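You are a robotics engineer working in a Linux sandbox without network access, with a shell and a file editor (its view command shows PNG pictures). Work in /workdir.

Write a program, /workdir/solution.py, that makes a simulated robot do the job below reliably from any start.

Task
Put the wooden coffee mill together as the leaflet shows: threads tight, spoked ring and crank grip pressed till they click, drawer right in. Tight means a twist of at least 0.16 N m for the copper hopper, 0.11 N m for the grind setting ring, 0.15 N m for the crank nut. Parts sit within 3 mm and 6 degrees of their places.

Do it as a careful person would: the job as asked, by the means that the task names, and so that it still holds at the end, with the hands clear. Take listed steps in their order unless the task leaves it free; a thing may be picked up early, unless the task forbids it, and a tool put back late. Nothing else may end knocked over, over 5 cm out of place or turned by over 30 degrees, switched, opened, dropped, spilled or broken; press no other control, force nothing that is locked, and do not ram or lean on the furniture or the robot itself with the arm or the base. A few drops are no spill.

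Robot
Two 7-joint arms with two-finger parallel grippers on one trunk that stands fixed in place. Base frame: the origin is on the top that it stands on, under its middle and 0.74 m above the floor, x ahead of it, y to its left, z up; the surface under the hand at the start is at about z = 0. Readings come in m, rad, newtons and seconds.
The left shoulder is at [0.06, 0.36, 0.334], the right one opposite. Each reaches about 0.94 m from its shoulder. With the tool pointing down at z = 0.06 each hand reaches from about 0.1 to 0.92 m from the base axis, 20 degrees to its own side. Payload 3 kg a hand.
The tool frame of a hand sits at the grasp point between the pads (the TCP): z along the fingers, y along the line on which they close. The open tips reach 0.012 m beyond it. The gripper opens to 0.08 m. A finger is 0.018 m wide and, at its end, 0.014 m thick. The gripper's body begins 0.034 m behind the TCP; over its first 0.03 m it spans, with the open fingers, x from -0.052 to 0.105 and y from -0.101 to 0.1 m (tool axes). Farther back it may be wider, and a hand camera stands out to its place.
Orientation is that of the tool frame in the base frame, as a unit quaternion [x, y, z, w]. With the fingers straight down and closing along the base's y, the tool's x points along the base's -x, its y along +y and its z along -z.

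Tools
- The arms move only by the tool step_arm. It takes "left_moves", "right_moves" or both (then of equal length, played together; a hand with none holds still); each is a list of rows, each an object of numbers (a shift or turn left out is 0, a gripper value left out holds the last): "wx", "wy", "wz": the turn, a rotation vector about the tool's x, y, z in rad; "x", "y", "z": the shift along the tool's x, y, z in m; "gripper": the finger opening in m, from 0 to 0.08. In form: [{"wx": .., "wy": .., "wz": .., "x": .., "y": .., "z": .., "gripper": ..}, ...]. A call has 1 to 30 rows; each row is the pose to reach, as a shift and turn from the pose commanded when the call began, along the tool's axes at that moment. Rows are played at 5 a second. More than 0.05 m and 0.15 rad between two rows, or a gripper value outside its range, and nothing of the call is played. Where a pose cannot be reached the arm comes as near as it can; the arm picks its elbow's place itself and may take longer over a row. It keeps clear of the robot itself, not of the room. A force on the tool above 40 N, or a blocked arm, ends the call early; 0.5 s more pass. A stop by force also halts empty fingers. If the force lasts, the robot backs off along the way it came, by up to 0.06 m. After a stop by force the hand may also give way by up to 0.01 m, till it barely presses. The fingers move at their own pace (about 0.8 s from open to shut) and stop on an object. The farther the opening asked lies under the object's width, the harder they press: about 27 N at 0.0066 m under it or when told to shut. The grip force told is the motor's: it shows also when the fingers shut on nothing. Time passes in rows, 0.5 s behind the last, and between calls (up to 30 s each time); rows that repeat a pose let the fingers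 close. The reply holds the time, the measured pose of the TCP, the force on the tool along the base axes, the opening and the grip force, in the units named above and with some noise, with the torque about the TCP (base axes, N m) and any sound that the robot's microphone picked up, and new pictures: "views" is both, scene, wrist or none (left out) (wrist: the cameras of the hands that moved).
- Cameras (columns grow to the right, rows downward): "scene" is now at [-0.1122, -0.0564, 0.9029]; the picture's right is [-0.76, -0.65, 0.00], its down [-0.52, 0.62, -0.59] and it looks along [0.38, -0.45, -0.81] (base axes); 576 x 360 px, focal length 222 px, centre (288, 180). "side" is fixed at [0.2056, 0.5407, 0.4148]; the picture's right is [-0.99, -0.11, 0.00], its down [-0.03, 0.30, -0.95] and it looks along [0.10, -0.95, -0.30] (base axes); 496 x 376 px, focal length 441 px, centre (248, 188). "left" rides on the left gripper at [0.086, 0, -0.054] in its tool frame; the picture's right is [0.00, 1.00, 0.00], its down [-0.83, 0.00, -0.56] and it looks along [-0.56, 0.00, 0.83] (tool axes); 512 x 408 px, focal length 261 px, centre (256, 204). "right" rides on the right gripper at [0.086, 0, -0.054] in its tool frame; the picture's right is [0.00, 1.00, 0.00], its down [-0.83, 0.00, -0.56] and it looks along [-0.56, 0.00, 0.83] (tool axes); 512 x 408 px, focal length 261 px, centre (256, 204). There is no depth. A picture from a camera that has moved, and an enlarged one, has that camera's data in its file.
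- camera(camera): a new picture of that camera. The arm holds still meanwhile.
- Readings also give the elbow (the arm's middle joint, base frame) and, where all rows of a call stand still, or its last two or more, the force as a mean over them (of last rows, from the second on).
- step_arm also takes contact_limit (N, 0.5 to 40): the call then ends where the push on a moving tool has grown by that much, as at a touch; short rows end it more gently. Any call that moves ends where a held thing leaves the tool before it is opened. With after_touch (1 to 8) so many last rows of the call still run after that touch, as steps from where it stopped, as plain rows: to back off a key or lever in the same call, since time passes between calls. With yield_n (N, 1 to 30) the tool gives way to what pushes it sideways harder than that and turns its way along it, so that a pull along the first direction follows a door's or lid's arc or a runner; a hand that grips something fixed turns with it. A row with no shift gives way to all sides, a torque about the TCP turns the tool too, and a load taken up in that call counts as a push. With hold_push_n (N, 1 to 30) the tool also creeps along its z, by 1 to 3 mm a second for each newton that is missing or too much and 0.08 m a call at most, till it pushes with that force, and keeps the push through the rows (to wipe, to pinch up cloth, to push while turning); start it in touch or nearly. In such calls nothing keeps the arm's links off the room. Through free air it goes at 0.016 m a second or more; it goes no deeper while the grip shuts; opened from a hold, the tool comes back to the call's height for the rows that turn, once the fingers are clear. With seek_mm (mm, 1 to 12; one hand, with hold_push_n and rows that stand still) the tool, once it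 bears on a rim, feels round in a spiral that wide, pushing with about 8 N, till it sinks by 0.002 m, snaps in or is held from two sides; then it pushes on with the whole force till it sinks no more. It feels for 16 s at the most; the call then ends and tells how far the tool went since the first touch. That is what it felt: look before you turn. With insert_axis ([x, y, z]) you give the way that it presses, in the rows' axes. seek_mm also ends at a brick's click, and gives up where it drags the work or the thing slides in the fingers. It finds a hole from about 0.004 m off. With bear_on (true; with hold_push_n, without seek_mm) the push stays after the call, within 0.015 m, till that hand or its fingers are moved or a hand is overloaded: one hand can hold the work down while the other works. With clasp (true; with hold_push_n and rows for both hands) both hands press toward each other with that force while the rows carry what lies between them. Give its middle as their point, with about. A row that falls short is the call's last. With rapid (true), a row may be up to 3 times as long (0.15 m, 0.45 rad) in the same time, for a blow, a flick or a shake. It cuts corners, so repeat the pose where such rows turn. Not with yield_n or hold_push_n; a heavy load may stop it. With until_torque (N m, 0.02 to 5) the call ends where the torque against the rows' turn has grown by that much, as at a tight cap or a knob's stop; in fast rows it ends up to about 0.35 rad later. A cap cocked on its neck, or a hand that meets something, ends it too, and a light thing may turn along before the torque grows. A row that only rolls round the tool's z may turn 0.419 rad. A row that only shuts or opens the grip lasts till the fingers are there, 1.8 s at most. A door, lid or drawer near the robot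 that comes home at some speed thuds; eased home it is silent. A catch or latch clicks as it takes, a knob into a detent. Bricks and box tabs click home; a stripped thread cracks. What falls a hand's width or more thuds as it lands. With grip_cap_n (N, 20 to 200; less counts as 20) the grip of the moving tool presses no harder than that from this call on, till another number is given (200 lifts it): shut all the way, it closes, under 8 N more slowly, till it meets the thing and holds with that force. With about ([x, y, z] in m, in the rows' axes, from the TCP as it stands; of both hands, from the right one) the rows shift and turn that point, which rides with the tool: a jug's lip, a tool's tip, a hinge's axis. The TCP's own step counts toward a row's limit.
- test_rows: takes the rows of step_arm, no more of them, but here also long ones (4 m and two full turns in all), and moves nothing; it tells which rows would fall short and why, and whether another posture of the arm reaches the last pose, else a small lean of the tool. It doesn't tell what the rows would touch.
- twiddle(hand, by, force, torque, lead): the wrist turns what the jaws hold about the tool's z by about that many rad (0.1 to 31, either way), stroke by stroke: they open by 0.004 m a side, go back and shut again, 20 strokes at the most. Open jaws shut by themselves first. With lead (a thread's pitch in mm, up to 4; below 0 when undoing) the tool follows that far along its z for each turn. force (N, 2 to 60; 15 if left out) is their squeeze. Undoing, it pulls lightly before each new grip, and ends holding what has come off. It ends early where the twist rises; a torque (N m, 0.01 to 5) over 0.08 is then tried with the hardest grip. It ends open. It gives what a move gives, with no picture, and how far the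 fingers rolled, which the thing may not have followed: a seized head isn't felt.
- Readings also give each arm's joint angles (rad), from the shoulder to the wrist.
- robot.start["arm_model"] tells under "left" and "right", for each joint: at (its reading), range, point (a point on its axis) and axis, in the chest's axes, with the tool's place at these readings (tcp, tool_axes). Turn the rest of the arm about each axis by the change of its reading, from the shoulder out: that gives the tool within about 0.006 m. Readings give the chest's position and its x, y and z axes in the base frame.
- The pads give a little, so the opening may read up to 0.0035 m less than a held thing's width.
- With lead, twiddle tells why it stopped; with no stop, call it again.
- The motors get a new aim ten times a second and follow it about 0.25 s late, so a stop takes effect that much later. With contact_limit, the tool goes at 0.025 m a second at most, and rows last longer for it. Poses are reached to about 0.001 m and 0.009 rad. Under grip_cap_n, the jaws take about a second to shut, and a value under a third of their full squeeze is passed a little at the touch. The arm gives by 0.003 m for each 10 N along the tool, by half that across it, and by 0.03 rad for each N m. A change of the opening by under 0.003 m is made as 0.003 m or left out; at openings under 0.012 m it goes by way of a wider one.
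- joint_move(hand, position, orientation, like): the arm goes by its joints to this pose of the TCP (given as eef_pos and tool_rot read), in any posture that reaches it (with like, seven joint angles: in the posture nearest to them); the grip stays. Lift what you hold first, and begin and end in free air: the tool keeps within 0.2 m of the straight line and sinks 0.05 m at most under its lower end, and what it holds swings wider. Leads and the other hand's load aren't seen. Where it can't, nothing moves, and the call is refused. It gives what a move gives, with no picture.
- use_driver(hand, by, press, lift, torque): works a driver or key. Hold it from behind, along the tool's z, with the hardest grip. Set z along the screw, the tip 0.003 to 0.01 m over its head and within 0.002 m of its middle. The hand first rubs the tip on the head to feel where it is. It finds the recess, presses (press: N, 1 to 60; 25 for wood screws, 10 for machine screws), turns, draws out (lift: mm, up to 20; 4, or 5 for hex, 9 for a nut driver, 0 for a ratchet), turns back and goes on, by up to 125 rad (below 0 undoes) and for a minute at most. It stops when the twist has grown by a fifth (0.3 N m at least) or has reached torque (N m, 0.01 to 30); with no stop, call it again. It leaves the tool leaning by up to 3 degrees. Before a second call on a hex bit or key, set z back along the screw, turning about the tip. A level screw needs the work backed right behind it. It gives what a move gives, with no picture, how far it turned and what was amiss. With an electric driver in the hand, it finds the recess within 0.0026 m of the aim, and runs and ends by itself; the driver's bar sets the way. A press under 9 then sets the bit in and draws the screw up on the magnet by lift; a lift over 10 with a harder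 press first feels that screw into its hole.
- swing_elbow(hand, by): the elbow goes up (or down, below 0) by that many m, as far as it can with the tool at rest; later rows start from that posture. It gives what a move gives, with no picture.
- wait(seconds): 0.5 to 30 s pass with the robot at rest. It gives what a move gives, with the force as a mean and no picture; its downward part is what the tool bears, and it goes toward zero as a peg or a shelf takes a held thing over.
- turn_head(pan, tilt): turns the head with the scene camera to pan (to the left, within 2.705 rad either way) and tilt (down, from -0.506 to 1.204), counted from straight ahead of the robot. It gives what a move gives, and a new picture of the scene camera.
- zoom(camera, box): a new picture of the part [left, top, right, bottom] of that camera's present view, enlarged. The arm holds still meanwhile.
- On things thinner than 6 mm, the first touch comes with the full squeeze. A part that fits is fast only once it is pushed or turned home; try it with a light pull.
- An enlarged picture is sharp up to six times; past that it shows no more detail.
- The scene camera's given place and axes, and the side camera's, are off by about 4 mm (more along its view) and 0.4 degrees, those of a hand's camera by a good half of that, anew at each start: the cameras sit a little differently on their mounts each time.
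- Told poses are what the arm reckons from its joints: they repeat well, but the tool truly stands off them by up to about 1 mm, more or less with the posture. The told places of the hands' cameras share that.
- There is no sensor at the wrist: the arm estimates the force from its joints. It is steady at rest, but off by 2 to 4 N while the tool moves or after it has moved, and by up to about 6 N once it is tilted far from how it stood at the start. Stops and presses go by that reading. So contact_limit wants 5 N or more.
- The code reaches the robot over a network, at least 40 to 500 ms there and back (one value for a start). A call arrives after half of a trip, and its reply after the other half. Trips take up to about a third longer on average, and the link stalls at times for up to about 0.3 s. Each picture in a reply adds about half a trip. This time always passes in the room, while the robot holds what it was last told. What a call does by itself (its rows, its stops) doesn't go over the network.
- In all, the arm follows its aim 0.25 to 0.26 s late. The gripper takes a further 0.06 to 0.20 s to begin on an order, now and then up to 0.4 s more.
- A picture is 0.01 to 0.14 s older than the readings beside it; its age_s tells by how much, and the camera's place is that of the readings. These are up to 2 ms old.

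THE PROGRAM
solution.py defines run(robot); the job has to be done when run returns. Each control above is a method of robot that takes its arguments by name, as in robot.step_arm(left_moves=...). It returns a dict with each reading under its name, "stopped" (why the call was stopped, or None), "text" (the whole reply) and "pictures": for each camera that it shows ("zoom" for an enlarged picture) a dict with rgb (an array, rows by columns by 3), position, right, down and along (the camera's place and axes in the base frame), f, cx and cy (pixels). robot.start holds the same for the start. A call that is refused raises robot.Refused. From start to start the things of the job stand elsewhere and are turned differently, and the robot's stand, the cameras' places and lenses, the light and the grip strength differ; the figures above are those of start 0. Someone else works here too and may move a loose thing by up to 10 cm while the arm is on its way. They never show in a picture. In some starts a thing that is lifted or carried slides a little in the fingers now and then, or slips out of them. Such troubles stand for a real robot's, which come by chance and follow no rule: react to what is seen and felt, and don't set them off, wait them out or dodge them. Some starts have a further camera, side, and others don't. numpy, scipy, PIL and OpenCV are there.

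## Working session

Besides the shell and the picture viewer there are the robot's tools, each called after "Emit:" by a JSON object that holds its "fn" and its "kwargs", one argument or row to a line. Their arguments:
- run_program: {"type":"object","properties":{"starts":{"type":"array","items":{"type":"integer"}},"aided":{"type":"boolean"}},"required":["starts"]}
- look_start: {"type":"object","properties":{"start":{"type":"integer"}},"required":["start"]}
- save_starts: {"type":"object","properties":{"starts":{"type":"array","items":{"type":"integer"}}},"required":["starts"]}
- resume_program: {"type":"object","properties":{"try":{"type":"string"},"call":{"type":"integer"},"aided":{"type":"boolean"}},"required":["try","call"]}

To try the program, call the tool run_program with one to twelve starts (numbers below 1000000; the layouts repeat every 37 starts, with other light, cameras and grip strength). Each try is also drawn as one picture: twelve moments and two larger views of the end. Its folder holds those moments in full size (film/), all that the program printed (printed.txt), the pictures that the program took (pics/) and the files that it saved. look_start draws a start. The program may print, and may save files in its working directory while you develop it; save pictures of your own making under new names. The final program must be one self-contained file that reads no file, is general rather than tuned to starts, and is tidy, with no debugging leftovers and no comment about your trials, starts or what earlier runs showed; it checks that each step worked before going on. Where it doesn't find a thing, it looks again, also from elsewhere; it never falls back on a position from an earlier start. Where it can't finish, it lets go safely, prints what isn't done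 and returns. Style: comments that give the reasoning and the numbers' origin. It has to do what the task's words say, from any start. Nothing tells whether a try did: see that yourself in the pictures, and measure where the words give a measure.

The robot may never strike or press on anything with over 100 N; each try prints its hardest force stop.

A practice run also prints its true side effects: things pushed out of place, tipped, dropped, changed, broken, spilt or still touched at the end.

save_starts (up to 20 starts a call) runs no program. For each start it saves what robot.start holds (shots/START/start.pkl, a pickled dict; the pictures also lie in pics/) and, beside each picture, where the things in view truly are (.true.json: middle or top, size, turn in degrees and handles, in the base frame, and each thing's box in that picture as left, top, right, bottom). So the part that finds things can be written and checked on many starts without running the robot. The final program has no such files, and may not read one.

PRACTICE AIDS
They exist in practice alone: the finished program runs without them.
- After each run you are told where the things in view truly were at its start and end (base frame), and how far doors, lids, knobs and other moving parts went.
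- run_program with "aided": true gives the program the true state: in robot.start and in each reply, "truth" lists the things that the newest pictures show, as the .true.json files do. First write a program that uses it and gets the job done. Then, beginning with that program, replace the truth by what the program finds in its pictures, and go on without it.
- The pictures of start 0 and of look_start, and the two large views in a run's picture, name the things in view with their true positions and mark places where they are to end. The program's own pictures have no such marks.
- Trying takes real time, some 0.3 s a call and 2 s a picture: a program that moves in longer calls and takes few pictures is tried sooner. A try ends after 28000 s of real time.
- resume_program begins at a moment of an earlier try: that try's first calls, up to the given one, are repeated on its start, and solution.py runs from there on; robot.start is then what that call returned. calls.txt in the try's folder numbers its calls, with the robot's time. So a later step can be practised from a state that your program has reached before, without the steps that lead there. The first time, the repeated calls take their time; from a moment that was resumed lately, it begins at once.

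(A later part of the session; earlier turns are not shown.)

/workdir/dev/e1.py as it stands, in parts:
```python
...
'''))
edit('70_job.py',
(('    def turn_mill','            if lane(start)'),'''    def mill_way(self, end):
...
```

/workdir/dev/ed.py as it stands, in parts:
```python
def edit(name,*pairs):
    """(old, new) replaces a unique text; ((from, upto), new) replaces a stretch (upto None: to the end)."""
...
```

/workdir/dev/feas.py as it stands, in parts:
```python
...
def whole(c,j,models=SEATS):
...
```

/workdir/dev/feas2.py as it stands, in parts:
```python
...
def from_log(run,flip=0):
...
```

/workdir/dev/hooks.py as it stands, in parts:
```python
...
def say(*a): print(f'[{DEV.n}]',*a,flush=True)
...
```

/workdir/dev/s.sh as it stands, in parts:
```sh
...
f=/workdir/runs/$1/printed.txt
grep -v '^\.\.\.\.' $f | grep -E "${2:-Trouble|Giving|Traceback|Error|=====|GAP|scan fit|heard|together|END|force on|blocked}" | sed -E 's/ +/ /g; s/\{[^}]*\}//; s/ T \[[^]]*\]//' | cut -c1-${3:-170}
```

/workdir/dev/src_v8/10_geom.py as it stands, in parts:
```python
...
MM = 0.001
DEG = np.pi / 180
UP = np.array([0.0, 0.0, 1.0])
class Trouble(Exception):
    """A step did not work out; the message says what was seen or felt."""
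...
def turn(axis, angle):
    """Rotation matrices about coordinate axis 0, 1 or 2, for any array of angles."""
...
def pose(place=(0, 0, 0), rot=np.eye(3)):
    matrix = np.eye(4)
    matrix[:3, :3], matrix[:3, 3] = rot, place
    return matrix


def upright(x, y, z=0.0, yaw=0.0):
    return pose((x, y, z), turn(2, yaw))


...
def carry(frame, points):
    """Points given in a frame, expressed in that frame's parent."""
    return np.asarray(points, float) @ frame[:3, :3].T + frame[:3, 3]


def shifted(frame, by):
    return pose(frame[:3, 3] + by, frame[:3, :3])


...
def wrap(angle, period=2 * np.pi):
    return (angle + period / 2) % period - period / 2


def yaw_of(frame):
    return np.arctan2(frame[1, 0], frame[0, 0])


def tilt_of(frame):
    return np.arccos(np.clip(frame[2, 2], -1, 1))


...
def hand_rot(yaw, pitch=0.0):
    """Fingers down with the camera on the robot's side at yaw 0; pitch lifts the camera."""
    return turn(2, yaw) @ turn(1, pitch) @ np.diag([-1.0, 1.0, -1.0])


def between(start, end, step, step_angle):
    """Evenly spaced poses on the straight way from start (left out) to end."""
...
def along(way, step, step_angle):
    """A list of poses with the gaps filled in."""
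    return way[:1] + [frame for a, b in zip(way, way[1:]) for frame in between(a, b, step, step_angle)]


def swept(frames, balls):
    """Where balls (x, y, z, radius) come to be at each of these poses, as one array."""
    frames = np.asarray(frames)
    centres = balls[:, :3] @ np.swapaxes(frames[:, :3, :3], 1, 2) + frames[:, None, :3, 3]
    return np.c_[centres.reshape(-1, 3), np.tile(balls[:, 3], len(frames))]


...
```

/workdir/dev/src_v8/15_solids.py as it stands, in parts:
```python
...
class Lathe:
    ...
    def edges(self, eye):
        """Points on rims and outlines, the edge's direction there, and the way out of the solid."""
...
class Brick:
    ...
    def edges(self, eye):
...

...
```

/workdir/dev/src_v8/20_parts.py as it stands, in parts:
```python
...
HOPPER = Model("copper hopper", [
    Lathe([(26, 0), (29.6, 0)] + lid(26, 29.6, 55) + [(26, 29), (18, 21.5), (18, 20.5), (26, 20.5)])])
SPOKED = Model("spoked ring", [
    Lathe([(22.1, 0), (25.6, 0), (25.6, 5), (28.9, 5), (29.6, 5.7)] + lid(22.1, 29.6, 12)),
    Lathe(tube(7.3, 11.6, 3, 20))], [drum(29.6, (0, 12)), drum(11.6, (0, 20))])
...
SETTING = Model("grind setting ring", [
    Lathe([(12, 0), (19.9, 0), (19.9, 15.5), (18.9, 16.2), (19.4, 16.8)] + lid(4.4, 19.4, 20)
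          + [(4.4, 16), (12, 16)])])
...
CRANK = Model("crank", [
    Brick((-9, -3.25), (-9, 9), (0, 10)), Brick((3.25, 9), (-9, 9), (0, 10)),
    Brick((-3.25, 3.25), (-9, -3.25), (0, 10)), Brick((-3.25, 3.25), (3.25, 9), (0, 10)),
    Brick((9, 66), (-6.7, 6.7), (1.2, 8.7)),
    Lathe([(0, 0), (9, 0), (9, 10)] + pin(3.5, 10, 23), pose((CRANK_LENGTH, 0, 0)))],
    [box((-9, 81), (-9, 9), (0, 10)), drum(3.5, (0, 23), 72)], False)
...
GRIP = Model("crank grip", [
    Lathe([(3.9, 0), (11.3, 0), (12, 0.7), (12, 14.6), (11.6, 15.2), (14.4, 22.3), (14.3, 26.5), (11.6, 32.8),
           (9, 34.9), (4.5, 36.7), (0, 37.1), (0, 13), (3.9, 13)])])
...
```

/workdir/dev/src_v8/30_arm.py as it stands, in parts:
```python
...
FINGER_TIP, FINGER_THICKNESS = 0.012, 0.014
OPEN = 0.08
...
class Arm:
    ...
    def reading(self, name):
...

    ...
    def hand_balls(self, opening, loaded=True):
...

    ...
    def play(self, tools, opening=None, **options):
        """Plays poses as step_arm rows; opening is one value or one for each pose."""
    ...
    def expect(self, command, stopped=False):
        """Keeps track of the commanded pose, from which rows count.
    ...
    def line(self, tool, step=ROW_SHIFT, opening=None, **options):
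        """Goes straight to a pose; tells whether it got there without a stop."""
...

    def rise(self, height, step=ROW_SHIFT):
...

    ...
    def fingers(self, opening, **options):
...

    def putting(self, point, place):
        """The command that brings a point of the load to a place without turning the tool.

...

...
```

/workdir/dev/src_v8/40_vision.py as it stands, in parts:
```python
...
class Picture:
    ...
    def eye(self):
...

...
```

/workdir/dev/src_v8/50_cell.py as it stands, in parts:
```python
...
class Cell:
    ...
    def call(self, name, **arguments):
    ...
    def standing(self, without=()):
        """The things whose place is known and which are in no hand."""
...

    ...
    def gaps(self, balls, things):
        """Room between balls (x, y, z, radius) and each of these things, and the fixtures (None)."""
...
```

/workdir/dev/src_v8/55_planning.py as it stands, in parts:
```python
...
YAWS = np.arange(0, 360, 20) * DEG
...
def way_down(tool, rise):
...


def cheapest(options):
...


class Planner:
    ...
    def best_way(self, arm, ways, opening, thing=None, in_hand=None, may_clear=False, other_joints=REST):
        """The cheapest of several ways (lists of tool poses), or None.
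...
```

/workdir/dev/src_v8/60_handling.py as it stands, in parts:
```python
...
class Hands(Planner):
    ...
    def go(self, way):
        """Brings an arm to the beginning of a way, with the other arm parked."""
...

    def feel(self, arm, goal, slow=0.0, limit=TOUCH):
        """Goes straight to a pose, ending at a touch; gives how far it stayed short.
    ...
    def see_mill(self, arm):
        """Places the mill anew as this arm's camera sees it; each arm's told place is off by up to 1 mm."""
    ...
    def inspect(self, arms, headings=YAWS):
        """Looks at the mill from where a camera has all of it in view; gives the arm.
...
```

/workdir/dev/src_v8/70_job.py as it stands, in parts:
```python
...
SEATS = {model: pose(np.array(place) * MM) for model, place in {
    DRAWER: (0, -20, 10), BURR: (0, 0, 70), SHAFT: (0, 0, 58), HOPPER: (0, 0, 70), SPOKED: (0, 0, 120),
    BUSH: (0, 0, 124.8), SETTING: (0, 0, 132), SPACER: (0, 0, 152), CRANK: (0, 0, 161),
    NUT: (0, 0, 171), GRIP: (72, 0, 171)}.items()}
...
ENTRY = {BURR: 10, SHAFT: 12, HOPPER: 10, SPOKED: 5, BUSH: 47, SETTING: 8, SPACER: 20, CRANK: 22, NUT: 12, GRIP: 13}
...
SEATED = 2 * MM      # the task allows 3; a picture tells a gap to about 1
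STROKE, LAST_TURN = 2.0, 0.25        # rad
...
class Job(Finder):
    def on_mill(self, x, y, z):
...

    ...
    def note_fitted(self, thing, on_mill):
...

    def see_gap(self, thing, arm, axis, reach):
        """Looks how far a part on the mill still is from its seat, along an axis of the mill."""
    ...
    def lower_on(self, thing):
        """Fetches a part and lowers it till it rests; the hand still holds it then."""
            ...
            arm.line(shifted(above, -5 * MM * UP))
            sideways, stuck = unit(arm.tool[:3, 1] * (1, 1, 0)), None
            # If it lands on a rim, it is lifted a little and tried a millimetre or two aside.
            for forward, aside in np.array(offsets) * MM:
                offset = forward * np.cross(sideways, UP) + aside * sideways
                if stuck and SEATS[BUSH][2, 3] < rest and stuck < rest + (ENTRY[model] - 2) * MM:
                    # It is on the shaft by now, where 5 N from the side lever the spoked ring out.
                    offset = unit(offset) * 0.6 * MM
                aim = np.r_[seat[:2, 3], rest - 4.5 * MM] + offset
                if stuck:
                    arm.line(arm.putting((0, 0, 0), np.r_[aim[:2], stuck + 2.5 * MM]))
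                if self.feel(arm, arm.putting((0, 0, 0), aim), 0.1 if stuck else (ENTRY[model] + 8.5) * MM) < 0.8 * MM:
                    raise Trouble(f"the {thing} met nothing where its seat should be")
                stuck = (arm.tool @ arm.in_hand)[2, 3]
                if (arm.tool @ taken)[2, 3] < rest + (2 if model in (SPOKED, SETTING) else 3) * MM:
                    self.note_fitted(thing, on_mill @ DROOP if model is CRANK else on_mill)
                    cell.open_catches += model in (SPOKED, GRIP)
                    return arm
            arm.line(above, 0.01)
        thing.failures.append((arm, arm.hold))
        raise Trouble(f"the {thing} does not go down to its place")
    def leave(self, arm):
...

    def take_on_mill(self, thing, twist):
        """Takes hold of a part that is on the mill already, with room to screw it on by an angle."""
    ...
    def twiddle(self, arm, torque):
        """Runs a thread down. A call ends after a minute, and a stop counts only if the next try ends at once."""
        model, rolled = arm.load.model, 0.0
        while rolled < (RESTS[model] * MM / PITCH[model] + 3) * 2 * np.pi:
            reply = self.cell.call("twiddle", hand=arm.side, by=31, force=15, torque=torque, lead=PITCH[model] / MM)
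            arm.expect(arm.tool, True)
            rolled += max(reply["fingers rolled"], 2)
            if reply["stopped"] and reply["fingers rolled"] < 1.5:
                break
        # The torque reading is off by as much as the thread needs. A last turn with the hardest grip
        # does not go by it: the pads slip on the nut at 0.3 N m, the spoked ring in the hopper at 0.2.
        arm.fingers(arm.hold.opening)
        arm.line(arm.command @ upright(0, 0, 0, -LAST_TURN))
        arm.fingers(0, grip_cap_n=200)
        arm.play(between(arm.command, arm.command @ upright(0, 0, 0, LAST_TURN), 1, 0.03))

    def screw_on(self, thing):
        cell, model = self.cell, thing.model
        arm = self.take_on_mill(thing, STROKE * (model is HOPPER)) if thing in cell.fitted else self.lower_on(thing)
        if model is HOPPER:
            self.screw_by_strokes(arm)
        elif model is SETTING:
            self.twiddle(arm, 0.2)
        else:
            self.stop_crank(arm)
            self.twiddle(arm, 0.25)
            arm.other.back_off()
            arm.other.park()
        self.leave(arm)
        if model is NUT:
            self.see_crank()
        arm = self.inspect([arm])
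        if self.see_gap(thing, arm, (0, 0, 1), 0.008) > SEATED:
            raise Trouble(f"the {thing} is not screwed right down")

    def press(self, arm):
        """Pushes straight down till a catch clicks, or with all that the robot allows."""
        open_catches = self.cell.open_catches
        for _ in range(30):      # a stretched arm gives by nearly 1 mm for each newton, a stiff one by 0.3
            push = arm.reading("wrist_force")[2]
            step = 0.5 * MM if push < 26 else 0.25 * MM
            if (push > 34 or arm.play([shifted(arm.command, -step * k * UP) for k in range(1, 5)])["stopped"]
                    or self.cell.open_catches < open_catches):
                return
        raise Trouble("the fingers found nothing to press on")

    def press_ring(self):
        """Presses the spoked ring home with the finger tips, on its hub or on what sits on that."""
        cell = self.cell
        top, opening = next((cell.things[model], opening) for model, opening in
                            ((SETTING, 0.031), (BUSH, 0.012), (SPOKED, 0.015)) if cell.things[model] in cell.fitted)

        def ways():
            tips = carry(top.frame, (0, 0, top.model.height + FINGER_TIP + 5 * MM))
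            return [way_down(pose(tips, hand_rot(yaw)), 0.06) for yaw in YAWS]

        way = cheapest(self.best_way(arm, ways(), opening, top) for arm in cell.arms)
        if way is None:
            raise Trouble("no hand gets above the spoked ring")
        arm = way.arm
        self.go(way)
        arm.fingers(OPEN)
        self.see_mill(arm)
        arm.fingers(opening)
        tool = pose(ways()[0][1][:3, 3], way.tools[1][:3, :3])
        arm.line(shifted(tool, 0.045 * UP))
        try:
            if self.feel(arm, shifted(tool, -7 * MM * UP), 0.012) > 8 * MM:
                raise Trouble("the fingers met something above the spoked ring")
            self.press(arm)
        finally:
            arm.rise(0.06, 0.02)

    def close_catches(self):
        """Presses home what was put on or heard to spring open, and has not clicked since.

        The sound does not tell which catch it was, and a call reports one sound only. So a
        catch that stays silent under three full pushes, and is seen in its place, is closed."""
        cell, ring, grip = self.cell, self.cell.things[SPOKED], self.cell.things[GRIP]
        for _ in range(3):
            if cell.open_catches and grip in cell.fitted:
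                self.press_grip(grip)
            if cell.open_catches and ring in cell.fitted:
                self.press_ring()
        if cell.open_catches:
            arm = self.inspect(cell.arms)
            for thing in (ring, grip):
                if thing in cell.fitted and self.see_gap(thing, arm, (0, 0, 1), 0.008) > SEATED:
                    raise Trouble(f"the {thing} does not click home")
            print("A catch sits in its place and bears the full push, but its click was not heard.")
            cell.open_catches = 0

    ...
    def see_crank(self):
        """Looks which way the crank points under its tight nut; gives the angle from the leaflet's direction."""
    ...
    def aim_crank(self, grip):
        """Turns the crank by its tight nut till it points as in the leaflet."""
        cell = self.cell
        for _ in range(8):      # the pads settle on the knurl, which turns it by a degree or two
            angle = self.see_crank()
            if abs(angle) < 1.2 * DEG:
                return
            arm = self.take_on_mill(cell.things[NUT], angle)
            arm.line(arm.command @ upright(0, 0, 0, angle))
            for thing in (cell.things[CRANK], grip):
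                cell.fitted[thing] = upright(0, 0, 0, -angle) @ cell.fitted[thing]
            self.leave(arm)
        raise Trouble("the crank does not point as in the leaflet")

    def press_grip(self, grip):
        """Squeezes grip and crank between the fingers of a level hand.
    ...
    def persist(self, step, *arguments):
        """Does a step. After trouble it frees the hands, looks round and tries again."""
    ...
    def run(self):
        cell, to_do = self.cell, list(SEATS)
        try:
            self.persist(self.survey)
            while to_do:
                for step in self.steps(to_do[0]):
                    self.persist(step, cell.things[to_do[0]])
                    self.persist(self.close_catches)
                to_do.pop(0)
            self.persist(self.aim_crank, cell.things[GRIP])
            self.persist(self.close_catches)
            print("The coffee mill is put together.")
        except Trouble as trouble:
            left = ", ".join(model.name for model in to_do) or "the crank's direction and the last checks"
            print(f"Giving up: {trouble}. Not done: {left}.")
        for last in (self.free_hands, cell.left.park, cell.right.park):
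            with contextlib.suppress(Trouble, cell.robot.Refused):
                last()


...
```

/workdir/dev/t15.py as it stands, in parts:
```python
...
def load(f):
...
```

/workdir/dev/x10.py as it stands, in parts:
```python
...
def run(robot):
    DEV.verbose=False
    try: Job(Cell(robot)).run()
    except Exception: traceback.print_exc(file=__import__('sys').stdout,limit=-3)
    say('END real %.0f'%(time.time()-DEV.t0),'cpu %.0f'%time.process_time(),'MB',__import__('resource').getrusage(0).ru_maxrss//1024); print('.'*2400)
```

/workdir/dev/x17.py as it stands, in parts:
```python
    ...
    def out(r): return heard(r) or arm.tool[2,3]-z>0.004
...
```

```bash
cd /workdir && grep -v '^\.\.\.\.' runs/045_start42/printed.txt | sed -E 's/ +/ /g; s/\{[^}]*\}//' | awk '/screw_on copper/{p=1} /put_on spoked/{p=0} p' | cut -c1-190 | head -30; grep -E 'mill at' runs/045_start42/printed.txt | sed -E 's/ +/ /g' | awk '{print $1,$(NF-4)}' | tr '\n' ' ' | cut -c1-600; echo; grep -h 'heard: snap' runs/04[345]*/printed.txt | grep -v 'w 4[67]' | sed -E 's/.*F \[[^,]*, [^,]*, ([^]]*)\].*/\1/' | sort -n | tr '\n' ' '; grep -h 'twiddle' runs/045*/printed.txt | grep -o 'stopped: .*' | sort | uniq -c
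```

```text
[180] ===== screw_on copper hopper t 379 real 840
[180] plan copper hopper right cost 1.7+0.9 w59 pitch 40 skew 0 in way [] uses [('r', 0.9)] 0.8s
[185] fit032 copper hopper at [ 445.19 -246.31 -0.19] yaw 0.0 tilt 0.0 share 0.79 
[193] fit033 in hand moved [ 0.23 -0.19 -0.16] [ 0.15 -0.35 0.11] [0.86, 0.85, 0.89, 0.83]
[194] fit034 mill at [ 432.72 -423.92 -0.06] yaw -114.1 tilt 0.0 share 0.83 
[196] step_arm r  [ 434.8 -422.7 121.3] F [-2.5, 3.7, 0.6] T [-0.1, -0.4, 0.41] w 58.9 | stopped in row 30 (right hand): touch
[197] step_arm r  [ 434.8 -422.7 121.3] F [-2.5, 2.5, 2.1] T [-0.12, -0.36, 0.4] w 58.9 | stopped in row 5 (right hand): touch
[197] landed copper hopper [ 0.18 -0.13 74.95]
[202] step_arm r  [ 432.8 -427.1 120.1] F [1.7, -0.8, 1.6] T [-0.1, 0.11, 0.29] w 58.6 | stopped in row 20 (right hand): the torque grew by the amount asked; the commanded pose is now the me
[210] step_arm r  [ 432.8 -426.3 119.7] F [1.3, 0.2, 4.6] T [-0.38, 0.14, 0.24] w 58.2 | stopped in row 20 (right hand): the torque grew by the amount asked; the commanded pose is now the me
[238] step_arm r  [ 435.1 -423.6 117.1] F [0.4, 3.5, 1.7] T [-0.41, 0.03, 0.37] w 58.9 | stopped in row 3 (right hand): the torque grew by the amount asked; the commanded pose is now the mea
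[239] step_arm r  [ 435.1 -423.8 117.1] F [-3.0, 3.3, 0.2] T [-0.41, -0.17, 0.53] w 58.9 | stopped in row 4 (right hand): the torque grew by the amount asked; the commanded pose is now the m
[245] fit035 mill at [ 432.15 -424.7 -0.06] yaw -116.8 tilt 0.0 share 0.87 
[246] fit036 copper hopper at [ 432.23 -424.53 69.58] yaw -16.8 tilt 0.0 share 0.89 
[246] GAP copper hopper -0.4
[28] 8.6 [59] 8.6 [71] -98.9 [71] -93.9 [82] -114.0 [86] -113.9 [113] -113.9 [125] -113.9 [158] -114.1 [175] -113.8 [194] -114.1 [245] -116.8 [260] -117.0 [283] -117.0 [308] -117.0 [324] -116.8 [338] -116.8 [349] -116.9 [381] -116.9 [404] -117.1 [436] -116.9 [436] -116.9 [440] -116.9 [497] -116.8 [508] -116.6 [516] -116.8 [521] -116.8 [531] -116.8 [536] -117.0 [546] -117.1 

-0.3 -0.2 0.3 18.2 19.3 20.4 20.8 21.4 21.7 21.7 22.0 22.0 22.4 23.0 23.3 23.4 23.5 24.0 24.2 24.7 24.9 25.3 25.5 26.4 29.7      45 stopped: the twist at the wrist rose to the torque asked for
```

```bash
cd /workdir && python3 - <<'EOF'
import sys; sys.path.insert(0,'dev')
from ed import edit
edit('70_job.py',
(('    def press_ring(self):','    def close_catches(self):'),
'''    def press_ring(self):
        """Presses the spoked ring home by its rim, with the finger tips of a leaning hand.

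        A push on the setting ring takes it down as well, but does not close its catch. The
        rim lies 22 to 29 mm from the axis, and the tips meet it with their lower edges."""
        cell, ring, opening = self.cell, self.cell.things[SPOKED], 0.048

        def over_rim(rot):
            return pose(self.on_mill(0, 0, 138), rot) @ pose((0.0084, 0, -FINGER_TIP))

        ways = [way_down(over_rim(hand_rot(yaw, pitch * DEG)), 0.06) for yaw in YAWS for pitch in (45, 55)]
        way = cheapest(self.best_way(arm, ways, opening + 0.008, ring) for arm in cell.arms)
        if way is None:
            raise Trouble("no hand gets at the spoked ring")
        arm = way.arm
        self.go(way)
        arm.fingers(OPEN)
        self.see_mill(arm)
        arm.fingers(opening)
        tool = over_rim(way.tools[1][:3, :3])
        arm.line(shifted(tool, 0.045 * UP))
        try:
            if self.feel(arm, shifted(tool, -8 * MM * UP), 0.012) > 7 * MM:
                raise Trouble("the fingers met something above the spoked ring")
            self.press(arm)
        finally:
            arm.rise(0.06, 0.02)

'''),
('''            if cell.open_catches and grip in cell.fitted:
                self.press_grip(grip)
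            if cell.open_catches and ring in cell.fitted:
                self.press_ring()
''','''            if cell.open_catches and ring in cell.fitted:
                self.press_ring()
            if cell.open_catches and grip in cell.fitted:
                self.press_grip(grip)
'''),
('''        """Pushes straight down till a catch clicks, or with all that the robot allows."""''',
 '''        """Pushes straight down till a catch clicks, which takes a good 20 N, or with half as much again."""'''),
('''            step = 0.5 * MM if push < 26 else 0.25 * MM
            if (push > 34 or''','''            step = 0.5 * MM if push < 24 else 0.25 * MM
            if (push > 31 or'''),
('''            rolled += max(reply["fingers rolled"], 2)
            if reply["stopped"] and reply["fingers rolled"] < 1.5:
                break
''','''            rolled += max(reply["fingers rolled"], 2)
            if "twist" in str(reply["stopped"]) and reply["fingers rolled"] < 1.5:
                break
'''),
('''            reply = self.cell.call("twiddle", hand''','''            self.need_ring_held(model)
            reply = self.cell.call("twiddle", hand'''),
('''        arm.play(between(arm.command, arm.command @ upright(0, 0, 0, LAST_TURN), 1, 0.03))

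    def screw_on(self, thing):
        cell, model = self.cell, thing.model
''','''        arm.play(between(arm.command, arm.command @ upright(0, 0, 0, LAST_TURN), 1, 0.03))
        self.need_ring_held(model)

    def need_ring_held(self, model):
        """Out of its catch, the spoked ring goes round with the setting ring, which then never gets tight."""
        if model is SETTING and self.cell.open_catches:
            raise Trouble("the spoked ring has sprung out of its catch")

    def screw_on(self, thing):
        cell, model = self.cell, thing.model
        self.close_catches()
'''),
('''        for _ in range(8):      # the pads settle on the knurl, which turns it by a degree or two
            angle = self.see_crank()
            if abs(angle) < 1.2 * DEG:
''','''        for _ in range(10):      # the pads settle on the knurl, which turns it by a degree or two
            angle = self.see_crank()
            if cell.open_catches:       # that may brush the crank, so it comes before the last look
                self.close_catches()
                continue
            if abs(angle) < 1.2 * DEG:
'''),
('''            self.persist(self.aim_crank, cell.things[GRIP])
            self.persist(self.close_catches)
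''','''            self.persist(self.aim_crank, cell.things[GRIP])
'''),
('''                aim = np.r_[seat[:2, 3], rest - 4.5 * MM] + offset
''','''                # The grip is let go just over its catch: a touch on the crank's end levers the ring out, too.
                aim = np.r_[seat[:2, 3], rest + (1.3 if model is GRIP else -4.5) * MM] + offset
'''),
('''                if self.feel(arm, arm.putting((0, 0, 0), aim), 0.1 if stuck else (ENTRY[model] + 8.5) * MM) < 0.8 * MM:
                    raise''','''                slow = 0.1 if stuck else (ENTRY[model] + 4) * MM + rest - aim[2]
                if self.feel(arm, arm.putting((0, 0, 0), aim), slow) < 0.8 * MM and model is not GRIP:
                    raise'''),
)
EOF
sed -n '/    def lower_on/,/    def leave/p' dev/src/70_job.py; grep -h "landed crank grip" -B1 runs/04[345]*/printed.txt | sed -E 's/ +/ /g; s/\{[^}]*\}//' | awk '/step_arm/{z=$0} /landed/{print z " || " $0}' | sed -E 's/.*step_arm (.) \[ ?[^ ]* +[^ ]* +([^]]*)\].* w ([0-9.]+).*landed crank grip \[.* ([0-9.]+) ?\]/\1 \2 w\3 \4/' | tr '\n' ';'; grep -n "FINGER_TIP" dev/src/*.py
```

```text
    def lower_on(self, thing):
        """Fetches a part and lowers it till it rests; the hand still holds it then."""
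        cell, model = self.cell, thing.model
        rise = self.rise_for(model)
        work = self.work_on(model, rise)
        grasp = self.prepare(thing, self.holds_on(model), work, self.arms_for(model))
        self.take(thing, grasp)
        arm = grasp.arm
        way = self.bring(arm, work)
        planned = inverse(cell.mill.frame) @ way.tools[1] @ arm.in_hand
        rest, taken = SEATS[model][2, 3] + RESTS.get(model, 0) * MM, arm.in_hand
        for offsets in PECKS:
            self.see_load(arm)
            # Heights are known better from the grasp than from the picture, unless the part has slid.
            if abs((arm.tool @ (arm.in_hand - taken))[2, 3]) > 1.5 * MM:
                taken = arm.in_hand
            self.see_mill(arm)
            seat = self.see_guide(arm, cell.mill.frame @ planned)
            on_mill = pose(planned[:3, 3], cell.mill.frame[:3, :3].T @ seat[:3, :3])
            above = shifted(seat @ inverse(arm.in_hand), rise * UP)
            if tilt_of(inverse(above) @ way.tools[0]) > 4 * DEG and not self.best_way(
                    arm, [way_down(seat @ inverse(arm.in_hand), rise)], arm.hold.opening, thing, arm.in_hand):
                raise Trouble(f"the {thing} has swung round in the fingers")
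            arm.line(shifted(above, -5 * MM * UP))
            sideways, stuck = unit(arm.tool[:3, 1] * (1, 1, 0)), None
            # If it lands on a rim, it is lifted a little and tried a millimetre or two aside.
            for forward, aside in np.array(offsets) * MM:
                offset = forward * np.cross(sideways, UP) + aside * sideways
                if stuck and SEATS[BUSH][2, 3] < rest and stuck < rest + (ENTRY[model] - 2) * MM:
                    # It is on the shaft by now, where 5 N from the side lever the spoked ring out.
                    offset = unit(offset) * 0.6 * MM
                # The grip is let go just over its catch: a touch on the crank's end levers the ring out, too.
                aim = np.r_[seat[:2, 3], rest + (1.3 if model is GRIP else -4.5) * MM] + offset
                if stuck:
                    arm.line(arm.putting((0, 0, 0), np.r_[aim[:2], stuck + 2.5 * MM]))
                slow = 0.1 if stuck else (ENTRY[model] + 4) * MM + rest - aim[2]
                if self.feel(arm, arm.putting((0, 0, 0), aim), slow) < 0.8 * MM and model is not GRIP:
                    raise Trouble(f"the {thing} met nothing where its seat should be")
                stuck = (arm.tool @ arm.in_hand)[2, 3]
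                if (arm.tool @ taken)[2, 3] < rest + (2 if model in (SPOKED, SETTING) else 3) * MM:
                    self.note_fitted(thing, on_mill @ DROOP if model is CRANK else on_mill)
                    cell.open_catches += model in (SPOKED, GRIP)
                    return arm
            arm.line(above, 0.01)
        thing.failures.append((arm, arm.hold))
        raise Trouble(f"the {thing} does not go down to its place")

    def leave(self, arm):
[550] step_arm r  [ 377.4 -186.3 208.3] F [-0.8, 1.2, 0.9] T [-0.29, 0.12, 0.06] w 27.3 | stopped in row 8 (right hand): touch || [551] landed crank grip [-31.6 -65.37 171.24];[550] step_arm r  [ 377.4 -186.3 208.3] F [-0.8, 1.2, 0.9] T [-0.29, 0.12, 0.06] w 27.3 | stopped in row 8 (right hand): touch || [585] landed crank grip [-71.93 3.04 170.11];[529] step_arm r  [402.2 -34.3 197.7] F [-1.0, 1.1, 3.0] T [-0.14, -0.22, -0.02] w 27.4 | stopped in row 5 (right hand): touch || [529] landed crank grip [-71.7 -12.26 172.28];[555] step_arm r  [ 426.8 -144.5 198. ] F [-1.8, -2.2, 2.5] T [0.14, -0.19, -0.02] w 26.9 | stopped in row 4 (right hand): touch || [555] landed crank grip [-62.89 37.43 171.39];[434] step_arm r  [ 446.8 -167.2 198. ] F [-0.3, -0.9, 2.2] T [0.13, -0.17, 0.01] w 27.2 | stopped in row 5 (right hand): touch || [434] landed crank grip [-66.96 28.78 171.33];[487] step_arm r  [409.4 -45.3 198.3] F [-1.1, -0.5, 0.9] T [0.02, -0.14, -0.16] w 27.2 | stopped in row 28 (right hand): touch || [488] landed crank grip [-72.25 -6.19 171.35];[628] step_arm r  [413. -59.5 198.3] F [0.7, 0.1, 0.1] T [0.09, 0.01, 0.17] w 27.0 | stopped in row 28 (right hand): touch || [629] landed crank grip [-70.13 -18.66 171.42];[628] step_arm r  [413. -59.5 198.3] F [0.7, 0.1, 0.1] T [0.09, 0.01, 0.17] w 27.0 | stopped in row 28 (right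 hand): touch || [498] landed crank grip [-20.44 -69.07 171.14];[522] step_arm r  [392. -89.7 198.5] F [0.2, -0.2, 1.5] T [-0.18, -0.04, 0.1] w 27.2 | stopped in row 28 (right hand): touch || [523] landed crank grip [-69.48 -20.31 171.18];[501] step_arm r  [ 366.8 -394.1 198.7] F [-1.0, -0.5, 2.9] T [0.05, -0.16, 0.04] w 27.5 | stopped in row 5 (right hand): touch || [501] landed crank grip [ 1.71 -72.47 171.71];[436] step_arm r  [400. -99.1 199.6] F [0.2, 0.2, 1.6] T [-0.01, 0.02, -0.11] w 27.1 | heard: pop / stopped in row 6 (right hand): touch || [436] landed crank grip [-70.06 -19.73 173.68];[534] step_arm r  [416.6 -97.1 198.2] F [-0.4, -0.5, 1.2] T [0.17, 0.0, -0.07] w 27.4 | stopped in row 5 (right hand): touch || [534] landed crank grip [-72.78 0.04 171.45];[516] step_arm l  [ 361.8 -293.7 199. ] F [-0.3, 0.7, 2.6] T [-0.14, 0.09, 0.08] w 27.0 | stopped in row 16 (left hand): touch || [517] landed crank grip [-20.99 -69.59 171.37];[768] step_arm l  [ 349. -131.9 198.7] F [-1.1, 1.8, 3.2] T [-0.09, -0.07, 0.04] w 27.0 | stopped in row 6 (left hand): touch || [768] landed crank grip [-70.33 -21.57 171.73];[494] step_arm r  [430.5 -45.3 198.3] F [0.7, 1.0, -0.8] T [-0.2, 0.08, -0.13] w 27.4 | stopped in row 28 (right hand): touch || [495] landed crank grip [-70.84 -17.09 171.25];[540] step_arm r  [363.9 -56.1 198.8] F [3.5, 1.6, 2.7] T [-0.31, 0.48, -0.22] w 27.0 | heard: pop / stopped in row 4 (right hand): touch || [540] landed crank grip [-71.05 -16.73 171.78];[448] step_arm r  [402.5 -60.6 197.9] F [-0.4, -1.2, 2.7] T [-0.16, 0.1, -0.1] w 27.4 | stopped in row 5 (right hand): touch || [448] landed crank grip [-71.83 -11.39 171.67];[523] step_arm l  [346.5 -39.5 198.1] F [-0.8, -0.5, 2.3] T [0.0, -0.12, 0.04] w 27.2 | stopped in row 5 (left hand): touch || [523]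 landed crank grip [-62.57 36.39 171.26];[446] step_arm r  [378.6 -61. 197.7] F [-1.2, -1.3, 2.3] T [0.1, -0.17, 0.09] w 27.4 | stopped in row 28 (right hand): touch || [447] landed crank grip [ 1.25 -72.55 170.88];dev/src/30_arm.py:41:FINGER_TIP, FINGER_THICKNESS = 0.012, 0.014
dev/src/70_job.py:409:            return pose(self.on_mill(0, 0, 138), rot) @ pose((0.0084, 0, -FINGER_TIP))
```

```bash
cd /workdir && python3 - <<'EOF'
import sys; sys.path.insert(0,'dev')
from ed import edit
edit('70_job.py',
('''        self.close_catches()
        arm = self.take_on_mill(thing, STROKE * (model is HOPPER)) if thing in cell.fitted else self.lower_on(thing)
''','''        if thing in cell.fitted:        # from a try that was broken off
            self.close_catches()
            self.see_gap(thing, self.inspect(cell.arms), UP, 0.008)
            arm = self.take_on_mill(thing, STROKE * (model is HOPPER))
        else:
            arm = self.lower_on(thing)
'''),
('''        arm = self.inspect([arm])
        if self.see_gap(thing, arm, (0, 0, 1), 0.008) > SEATED:''','''        if self.see_gap(thing, self.inspect([arm]), UP, 0.008) > SEATED:'''),
('''self.see_gap(thing, arm, (0, 0, 1), 0.008) > SEATED:
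                    raise Trouble(f"the {thing} does not click''','''self.see_gap(thing, arm, UP, 0.008) > SEATED:
                    raise Trouble(f"the {thing} does not click'''),
)
EOF
grep -n "^UP" dev/src/*.py
cat > dev/x18.py <<'EOF'
# forced pops in some tries
import os
LOT=os.urandom(1)[0]%3; DONE=set()
def dz(arm,d,rows=2,**k): return arm.play([shifted(arm.command,d*MM*(i+1)/rows*UP) for i in range(rows)],**k)
_tw=Job.twiddle
def twiddle(s,arm,torque):
    if LOT==0 and arm.load.model is SETTING and 'a' not in DONE:
        DONE.add('a'); say('##### forced pop A')
        s.cell.call('twiddle',hand=arm.side,by=9,force=15,torque=0.2,lead=1.5); arm.expect(arm.tool,True); arm.fingers(0,grip_cap_n=200)
        for n in range(6):
            dz(arm,1)
            if s.cell.open_catches or arm.reading('wrist_force')[2]<-11: break
        base=arm.command
        for t in (0.04,-0.04,0.06,-0.06):
            if not s.cell.open_catches: arm.play([base@pose((0,0,0),turn(0,t))]*2)
        arm.play([base]*2); arm.fingers(arm.hold.opening); dz(arm,-(arm.tool[2,3]*1e3-155.5)); arm.fingers(0); say('##### popped',s.cell.open_catches)
    return _tw(s,arm,torque)
Job.twiddle=twiddle
_aim=Job.aim_crank
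def aim_crank(s,grip):
    if LOT==1 and 'b' not in DONE:
        DONE.add('b'); say('##### forced pop B'); s.see_crank(); arm=s.take_on_mill(grip,0)
        for n in range(9):
            dz(arm,-1)
            if s.cell.open_catches or arm.reading('wrist_force')[2]>13: break
        s.leave(arm); say('##### popped',s.cell.open_catches)
    return _aim(s,grip)
Job.aim_crank=aim_crank
EOF
sed -i "s/print('.'\*2400)/print('\\\\n'*2400)/" dev/x10.py; tail -2 dev/x10.py
sh dev/build.sh dev/x10.py dev/x18.py; timeout 300 python3 dev/feas2.py 045_start61 2>&1 | tail -4
```

```text
dev/src/10_geom.py:20:UP = np.array([0.0, 0.0, 1.0])
dev/src/30_arm.py:25:UPPER_ARM, WRIST = LINK_BALLS[:, 4] < 2, LINK_BALLS[:, 4] > 3
dev/src/65_survey.py:10:UPSIDE_DOWN = turn(1, np.pi)
    except Exception: traceback.print_exc(file=__import__('sys').stdout,limit=-3)
    say('END real %.0f'%(time.time()-DEV.t0),'cpu %.0f'%time.process_time(),'MB',__import__('resource').getrusage(0).ru_maxrss//1024); print('\n'*2400)
                                                    ~~~~~~~~~~~~^^
  File "/workdir/dev/src/70_job.py", line 417, in press_ring
    raise Trouble("no hand gets at the spoked ring")
lib.Trouble: no hand gets at the spoked ring
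```

```bash
cd /workdir && sed -n '/^def whole/,/^if __name/p' dev/feas.py; cat > dev/t28.py <<'EOF'
from feas2 import *
for run in sys.argv[1:]:
  for yaw in (0,90,180,270):
    c,j=from_log(run)
    for m in SEATS: j.note_fitted(c.things[m],(upright(0,0,0,yaw*DEG) if m in(CRANK,GRIP) else np.eye(4))@SEATS[m])
    ring=c.things[SPOKED]; edge=pose((0.0084,0,-0.012)); p=carry(ring.frame,(0,0,0.018)); out=[]
    for pitch in (45,55,65,-45,-55,-65):
        r=[j.best_way(arm,[way_down(pose(p,hand_rot(y,pitch*DEG))@pose((0.0084*np.sign(pitch),0,-0.012)),0.06) for y in YAWS],0.056,ring) for arm in c.arms]
        out.append('%d:%s'%(pitch,'/'.join('%.1f'%w.cost if w else '-' for w in r)))
    print(run,'crank %.0f'%(wrap(yaw_of(c.things[CRANK].frame))/DEG),*out,flush=True)
EOF
timeout 400 python3 dev/t28.py 045_start61 045_start42 045_start73 2>&1 | tail -14; grep -n "^YAWS" dev/src/*.py
```

```text
def whole(c,j,models=SEATS):
    for m in models:
        try:
            for step in j.steps(m): step(c.things[m])
        except Trouble as e:
            t=c.things[m]; FAILS.append('%s [%s %s%s]'%(e,m.name,t.middle[:2].round(3),' lies y%.0f'%(yaw_of(t.frame)/DEG) if t.lies else ''))
            for a in c.arms: a.load=None
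            j.note_fitted(t,SEATS[m] if m is not GRIP else j.seats(m)[0])
    if GRIP in models: j.aim_crank(c.things[GRIP]); j.press_ring()
    for a in c.arms: a.park()
if __name__=='__main__':
045_start61 crank -89 45:1.4/1.0 55:1.7/1.1 65:1.6/1.2 -45:1.5/1.6 -55:1.6/1.7 -65:1.6/1.7
045_start61 crank 1 45:1.7/1.8 55:1.5/1.4 65:1.7/1.4 -45:2.2/2.5 -55:2.9/3.2 -65:3.0/3.2
045_start61 crank 91 45:1.4/1.8 55:1.5/1.2 65:1.8/1.5 -45:2.2/1.6 -55:2.9/1.5 -65:4.7/1.4
045_start61 crank -179 45:1.5/1.0 55:1.3/0.9 65:1.9/2.3 -45:1.8/1.4 -55:1.5/1.4 -65:2.1/2.1
045_start42 crank -81 45:2.3/0.9 55:2.3/1.0 65:2.4/1.0 -45:2.0/2.6 -55:2.0/2.4 -65:2.4/2.2
045_start42 crank 9 45:2.5/1.8 55:2.5/2.2 65:2.5/1.7 -45:2.5/2.0 -55:2.5/2.4 -65:3.2/2.2
045_start42 crank 99 45:-/0.9 55:-/1.2 65:-/1.1 -45:-/1.4 -55:-/1.5 -65:-/1.5
045_start42 crank -171 45:3.0/0.8 55:2.8/0.8 65:2.7/1.1 -45:3.0/1.5 -55:2.8/1.9 -65:2.8/2.3
045_start73 crank 173 45:1.4/1.1 55:1.5/1.0 65:1.3/1.6 -45:1.8/1.6 -55:1.5/1.4 -65:1.5/1.4
045_start73 crank -97 45:1.5/1.0 55:1.7/1.2 65:1.4/1.0 -45:1.6/1.6 -55:1.5/1.7 -65:1.7/1.6
045_start73 crank -7 45:1.5/1.5 55:1.7/1.7 65:1.7/1.4 -45:2.4/2.5 -55:2.9/3.0 -65:3.1/2.5
045_start73 crank 83 45:1.4/1.7 55:1.6/1.1 65:2.1/1.2 -45:1.9/1.7 -55:2.3/1.6 -65:3.0/1.4
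dev/src/55_planning.py:8:YAWS = np.arange(0, 360, 20) * DEG
```

```bash
cd /workdir && cat > dev/t29.py <<'EOF'
from feas2 import *
c,j=from_log('045_start61')
try: whole(c,j)
except Trouble as e:
    print(e,FAILS)
    for t,f in c.fitted.items(): print(t,(f[:3,3]*1e3).round(1),round(yaw_of(f)/DEG),round(tilt_of(f)/DEG))
    ring=c.things[SPOKED]
    for y in YAWS[::2]:
        w=way_down(pose(j.on_mill(0,0,138),hand_rot(y,55*DEG))@pose((0.0084,0,-0.012)),0.06)
        g=c.gaps(swept(along(w,.015,.2),c.right.hand_balls(.056,loaded=False)),c.standing([ring]))
        print(round(y/DEG),{str(k):round(v*1e3,1) for k,v in g.items() if v<0.004})
EOF
timeout 300 python3 dev/t29.py 2>&1 | tail -22
```

```text
no hand gets at the spoked ring []
mill body [0. 0. 0.] 0 0
drawer [  0. -20.  10.] 0 0
ring burr [ 0.  0. 70.] 80 0
burr shaft [ 0. -0. 58.] 0 0
copper hopper [ 0.  0. 70.] 140 0
spoked ring [  0.   0. 120.] -160 0
bronze bush [ -0.   -0.  124.8] 0 0
grind setting ring [  0.   0. 132.] 0 0
crank spacer [  0.   0. 152.] 40 0
crank [  0.   0. 161.] 0 0
crank nut [  0.   0. 171.] 140 0
crank grip [-71.6   7.8 171. ] 0 0
0 {'crank': np.float64(-6.8)}
40 {'crank grip': np.float64(-24.9)}
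80 {'crank grip': np.float64(-30.0)}
120 {'crank grip': np.float64(-29.9)}
160 {'crank': np.float64(-4.7), 'crank grip': np.float64(-4.4)}
200 {'crank': np.float64(-9.8)}
240 {'crank': np.float64(-12.2)}
280 {'crank': np.float64(-19.0)}
320 {'crank': np.float64(-18.5)}
```

```bash
cd /workdir && cp -r dev/src dev/src_v9
```

```text
(no output)
```

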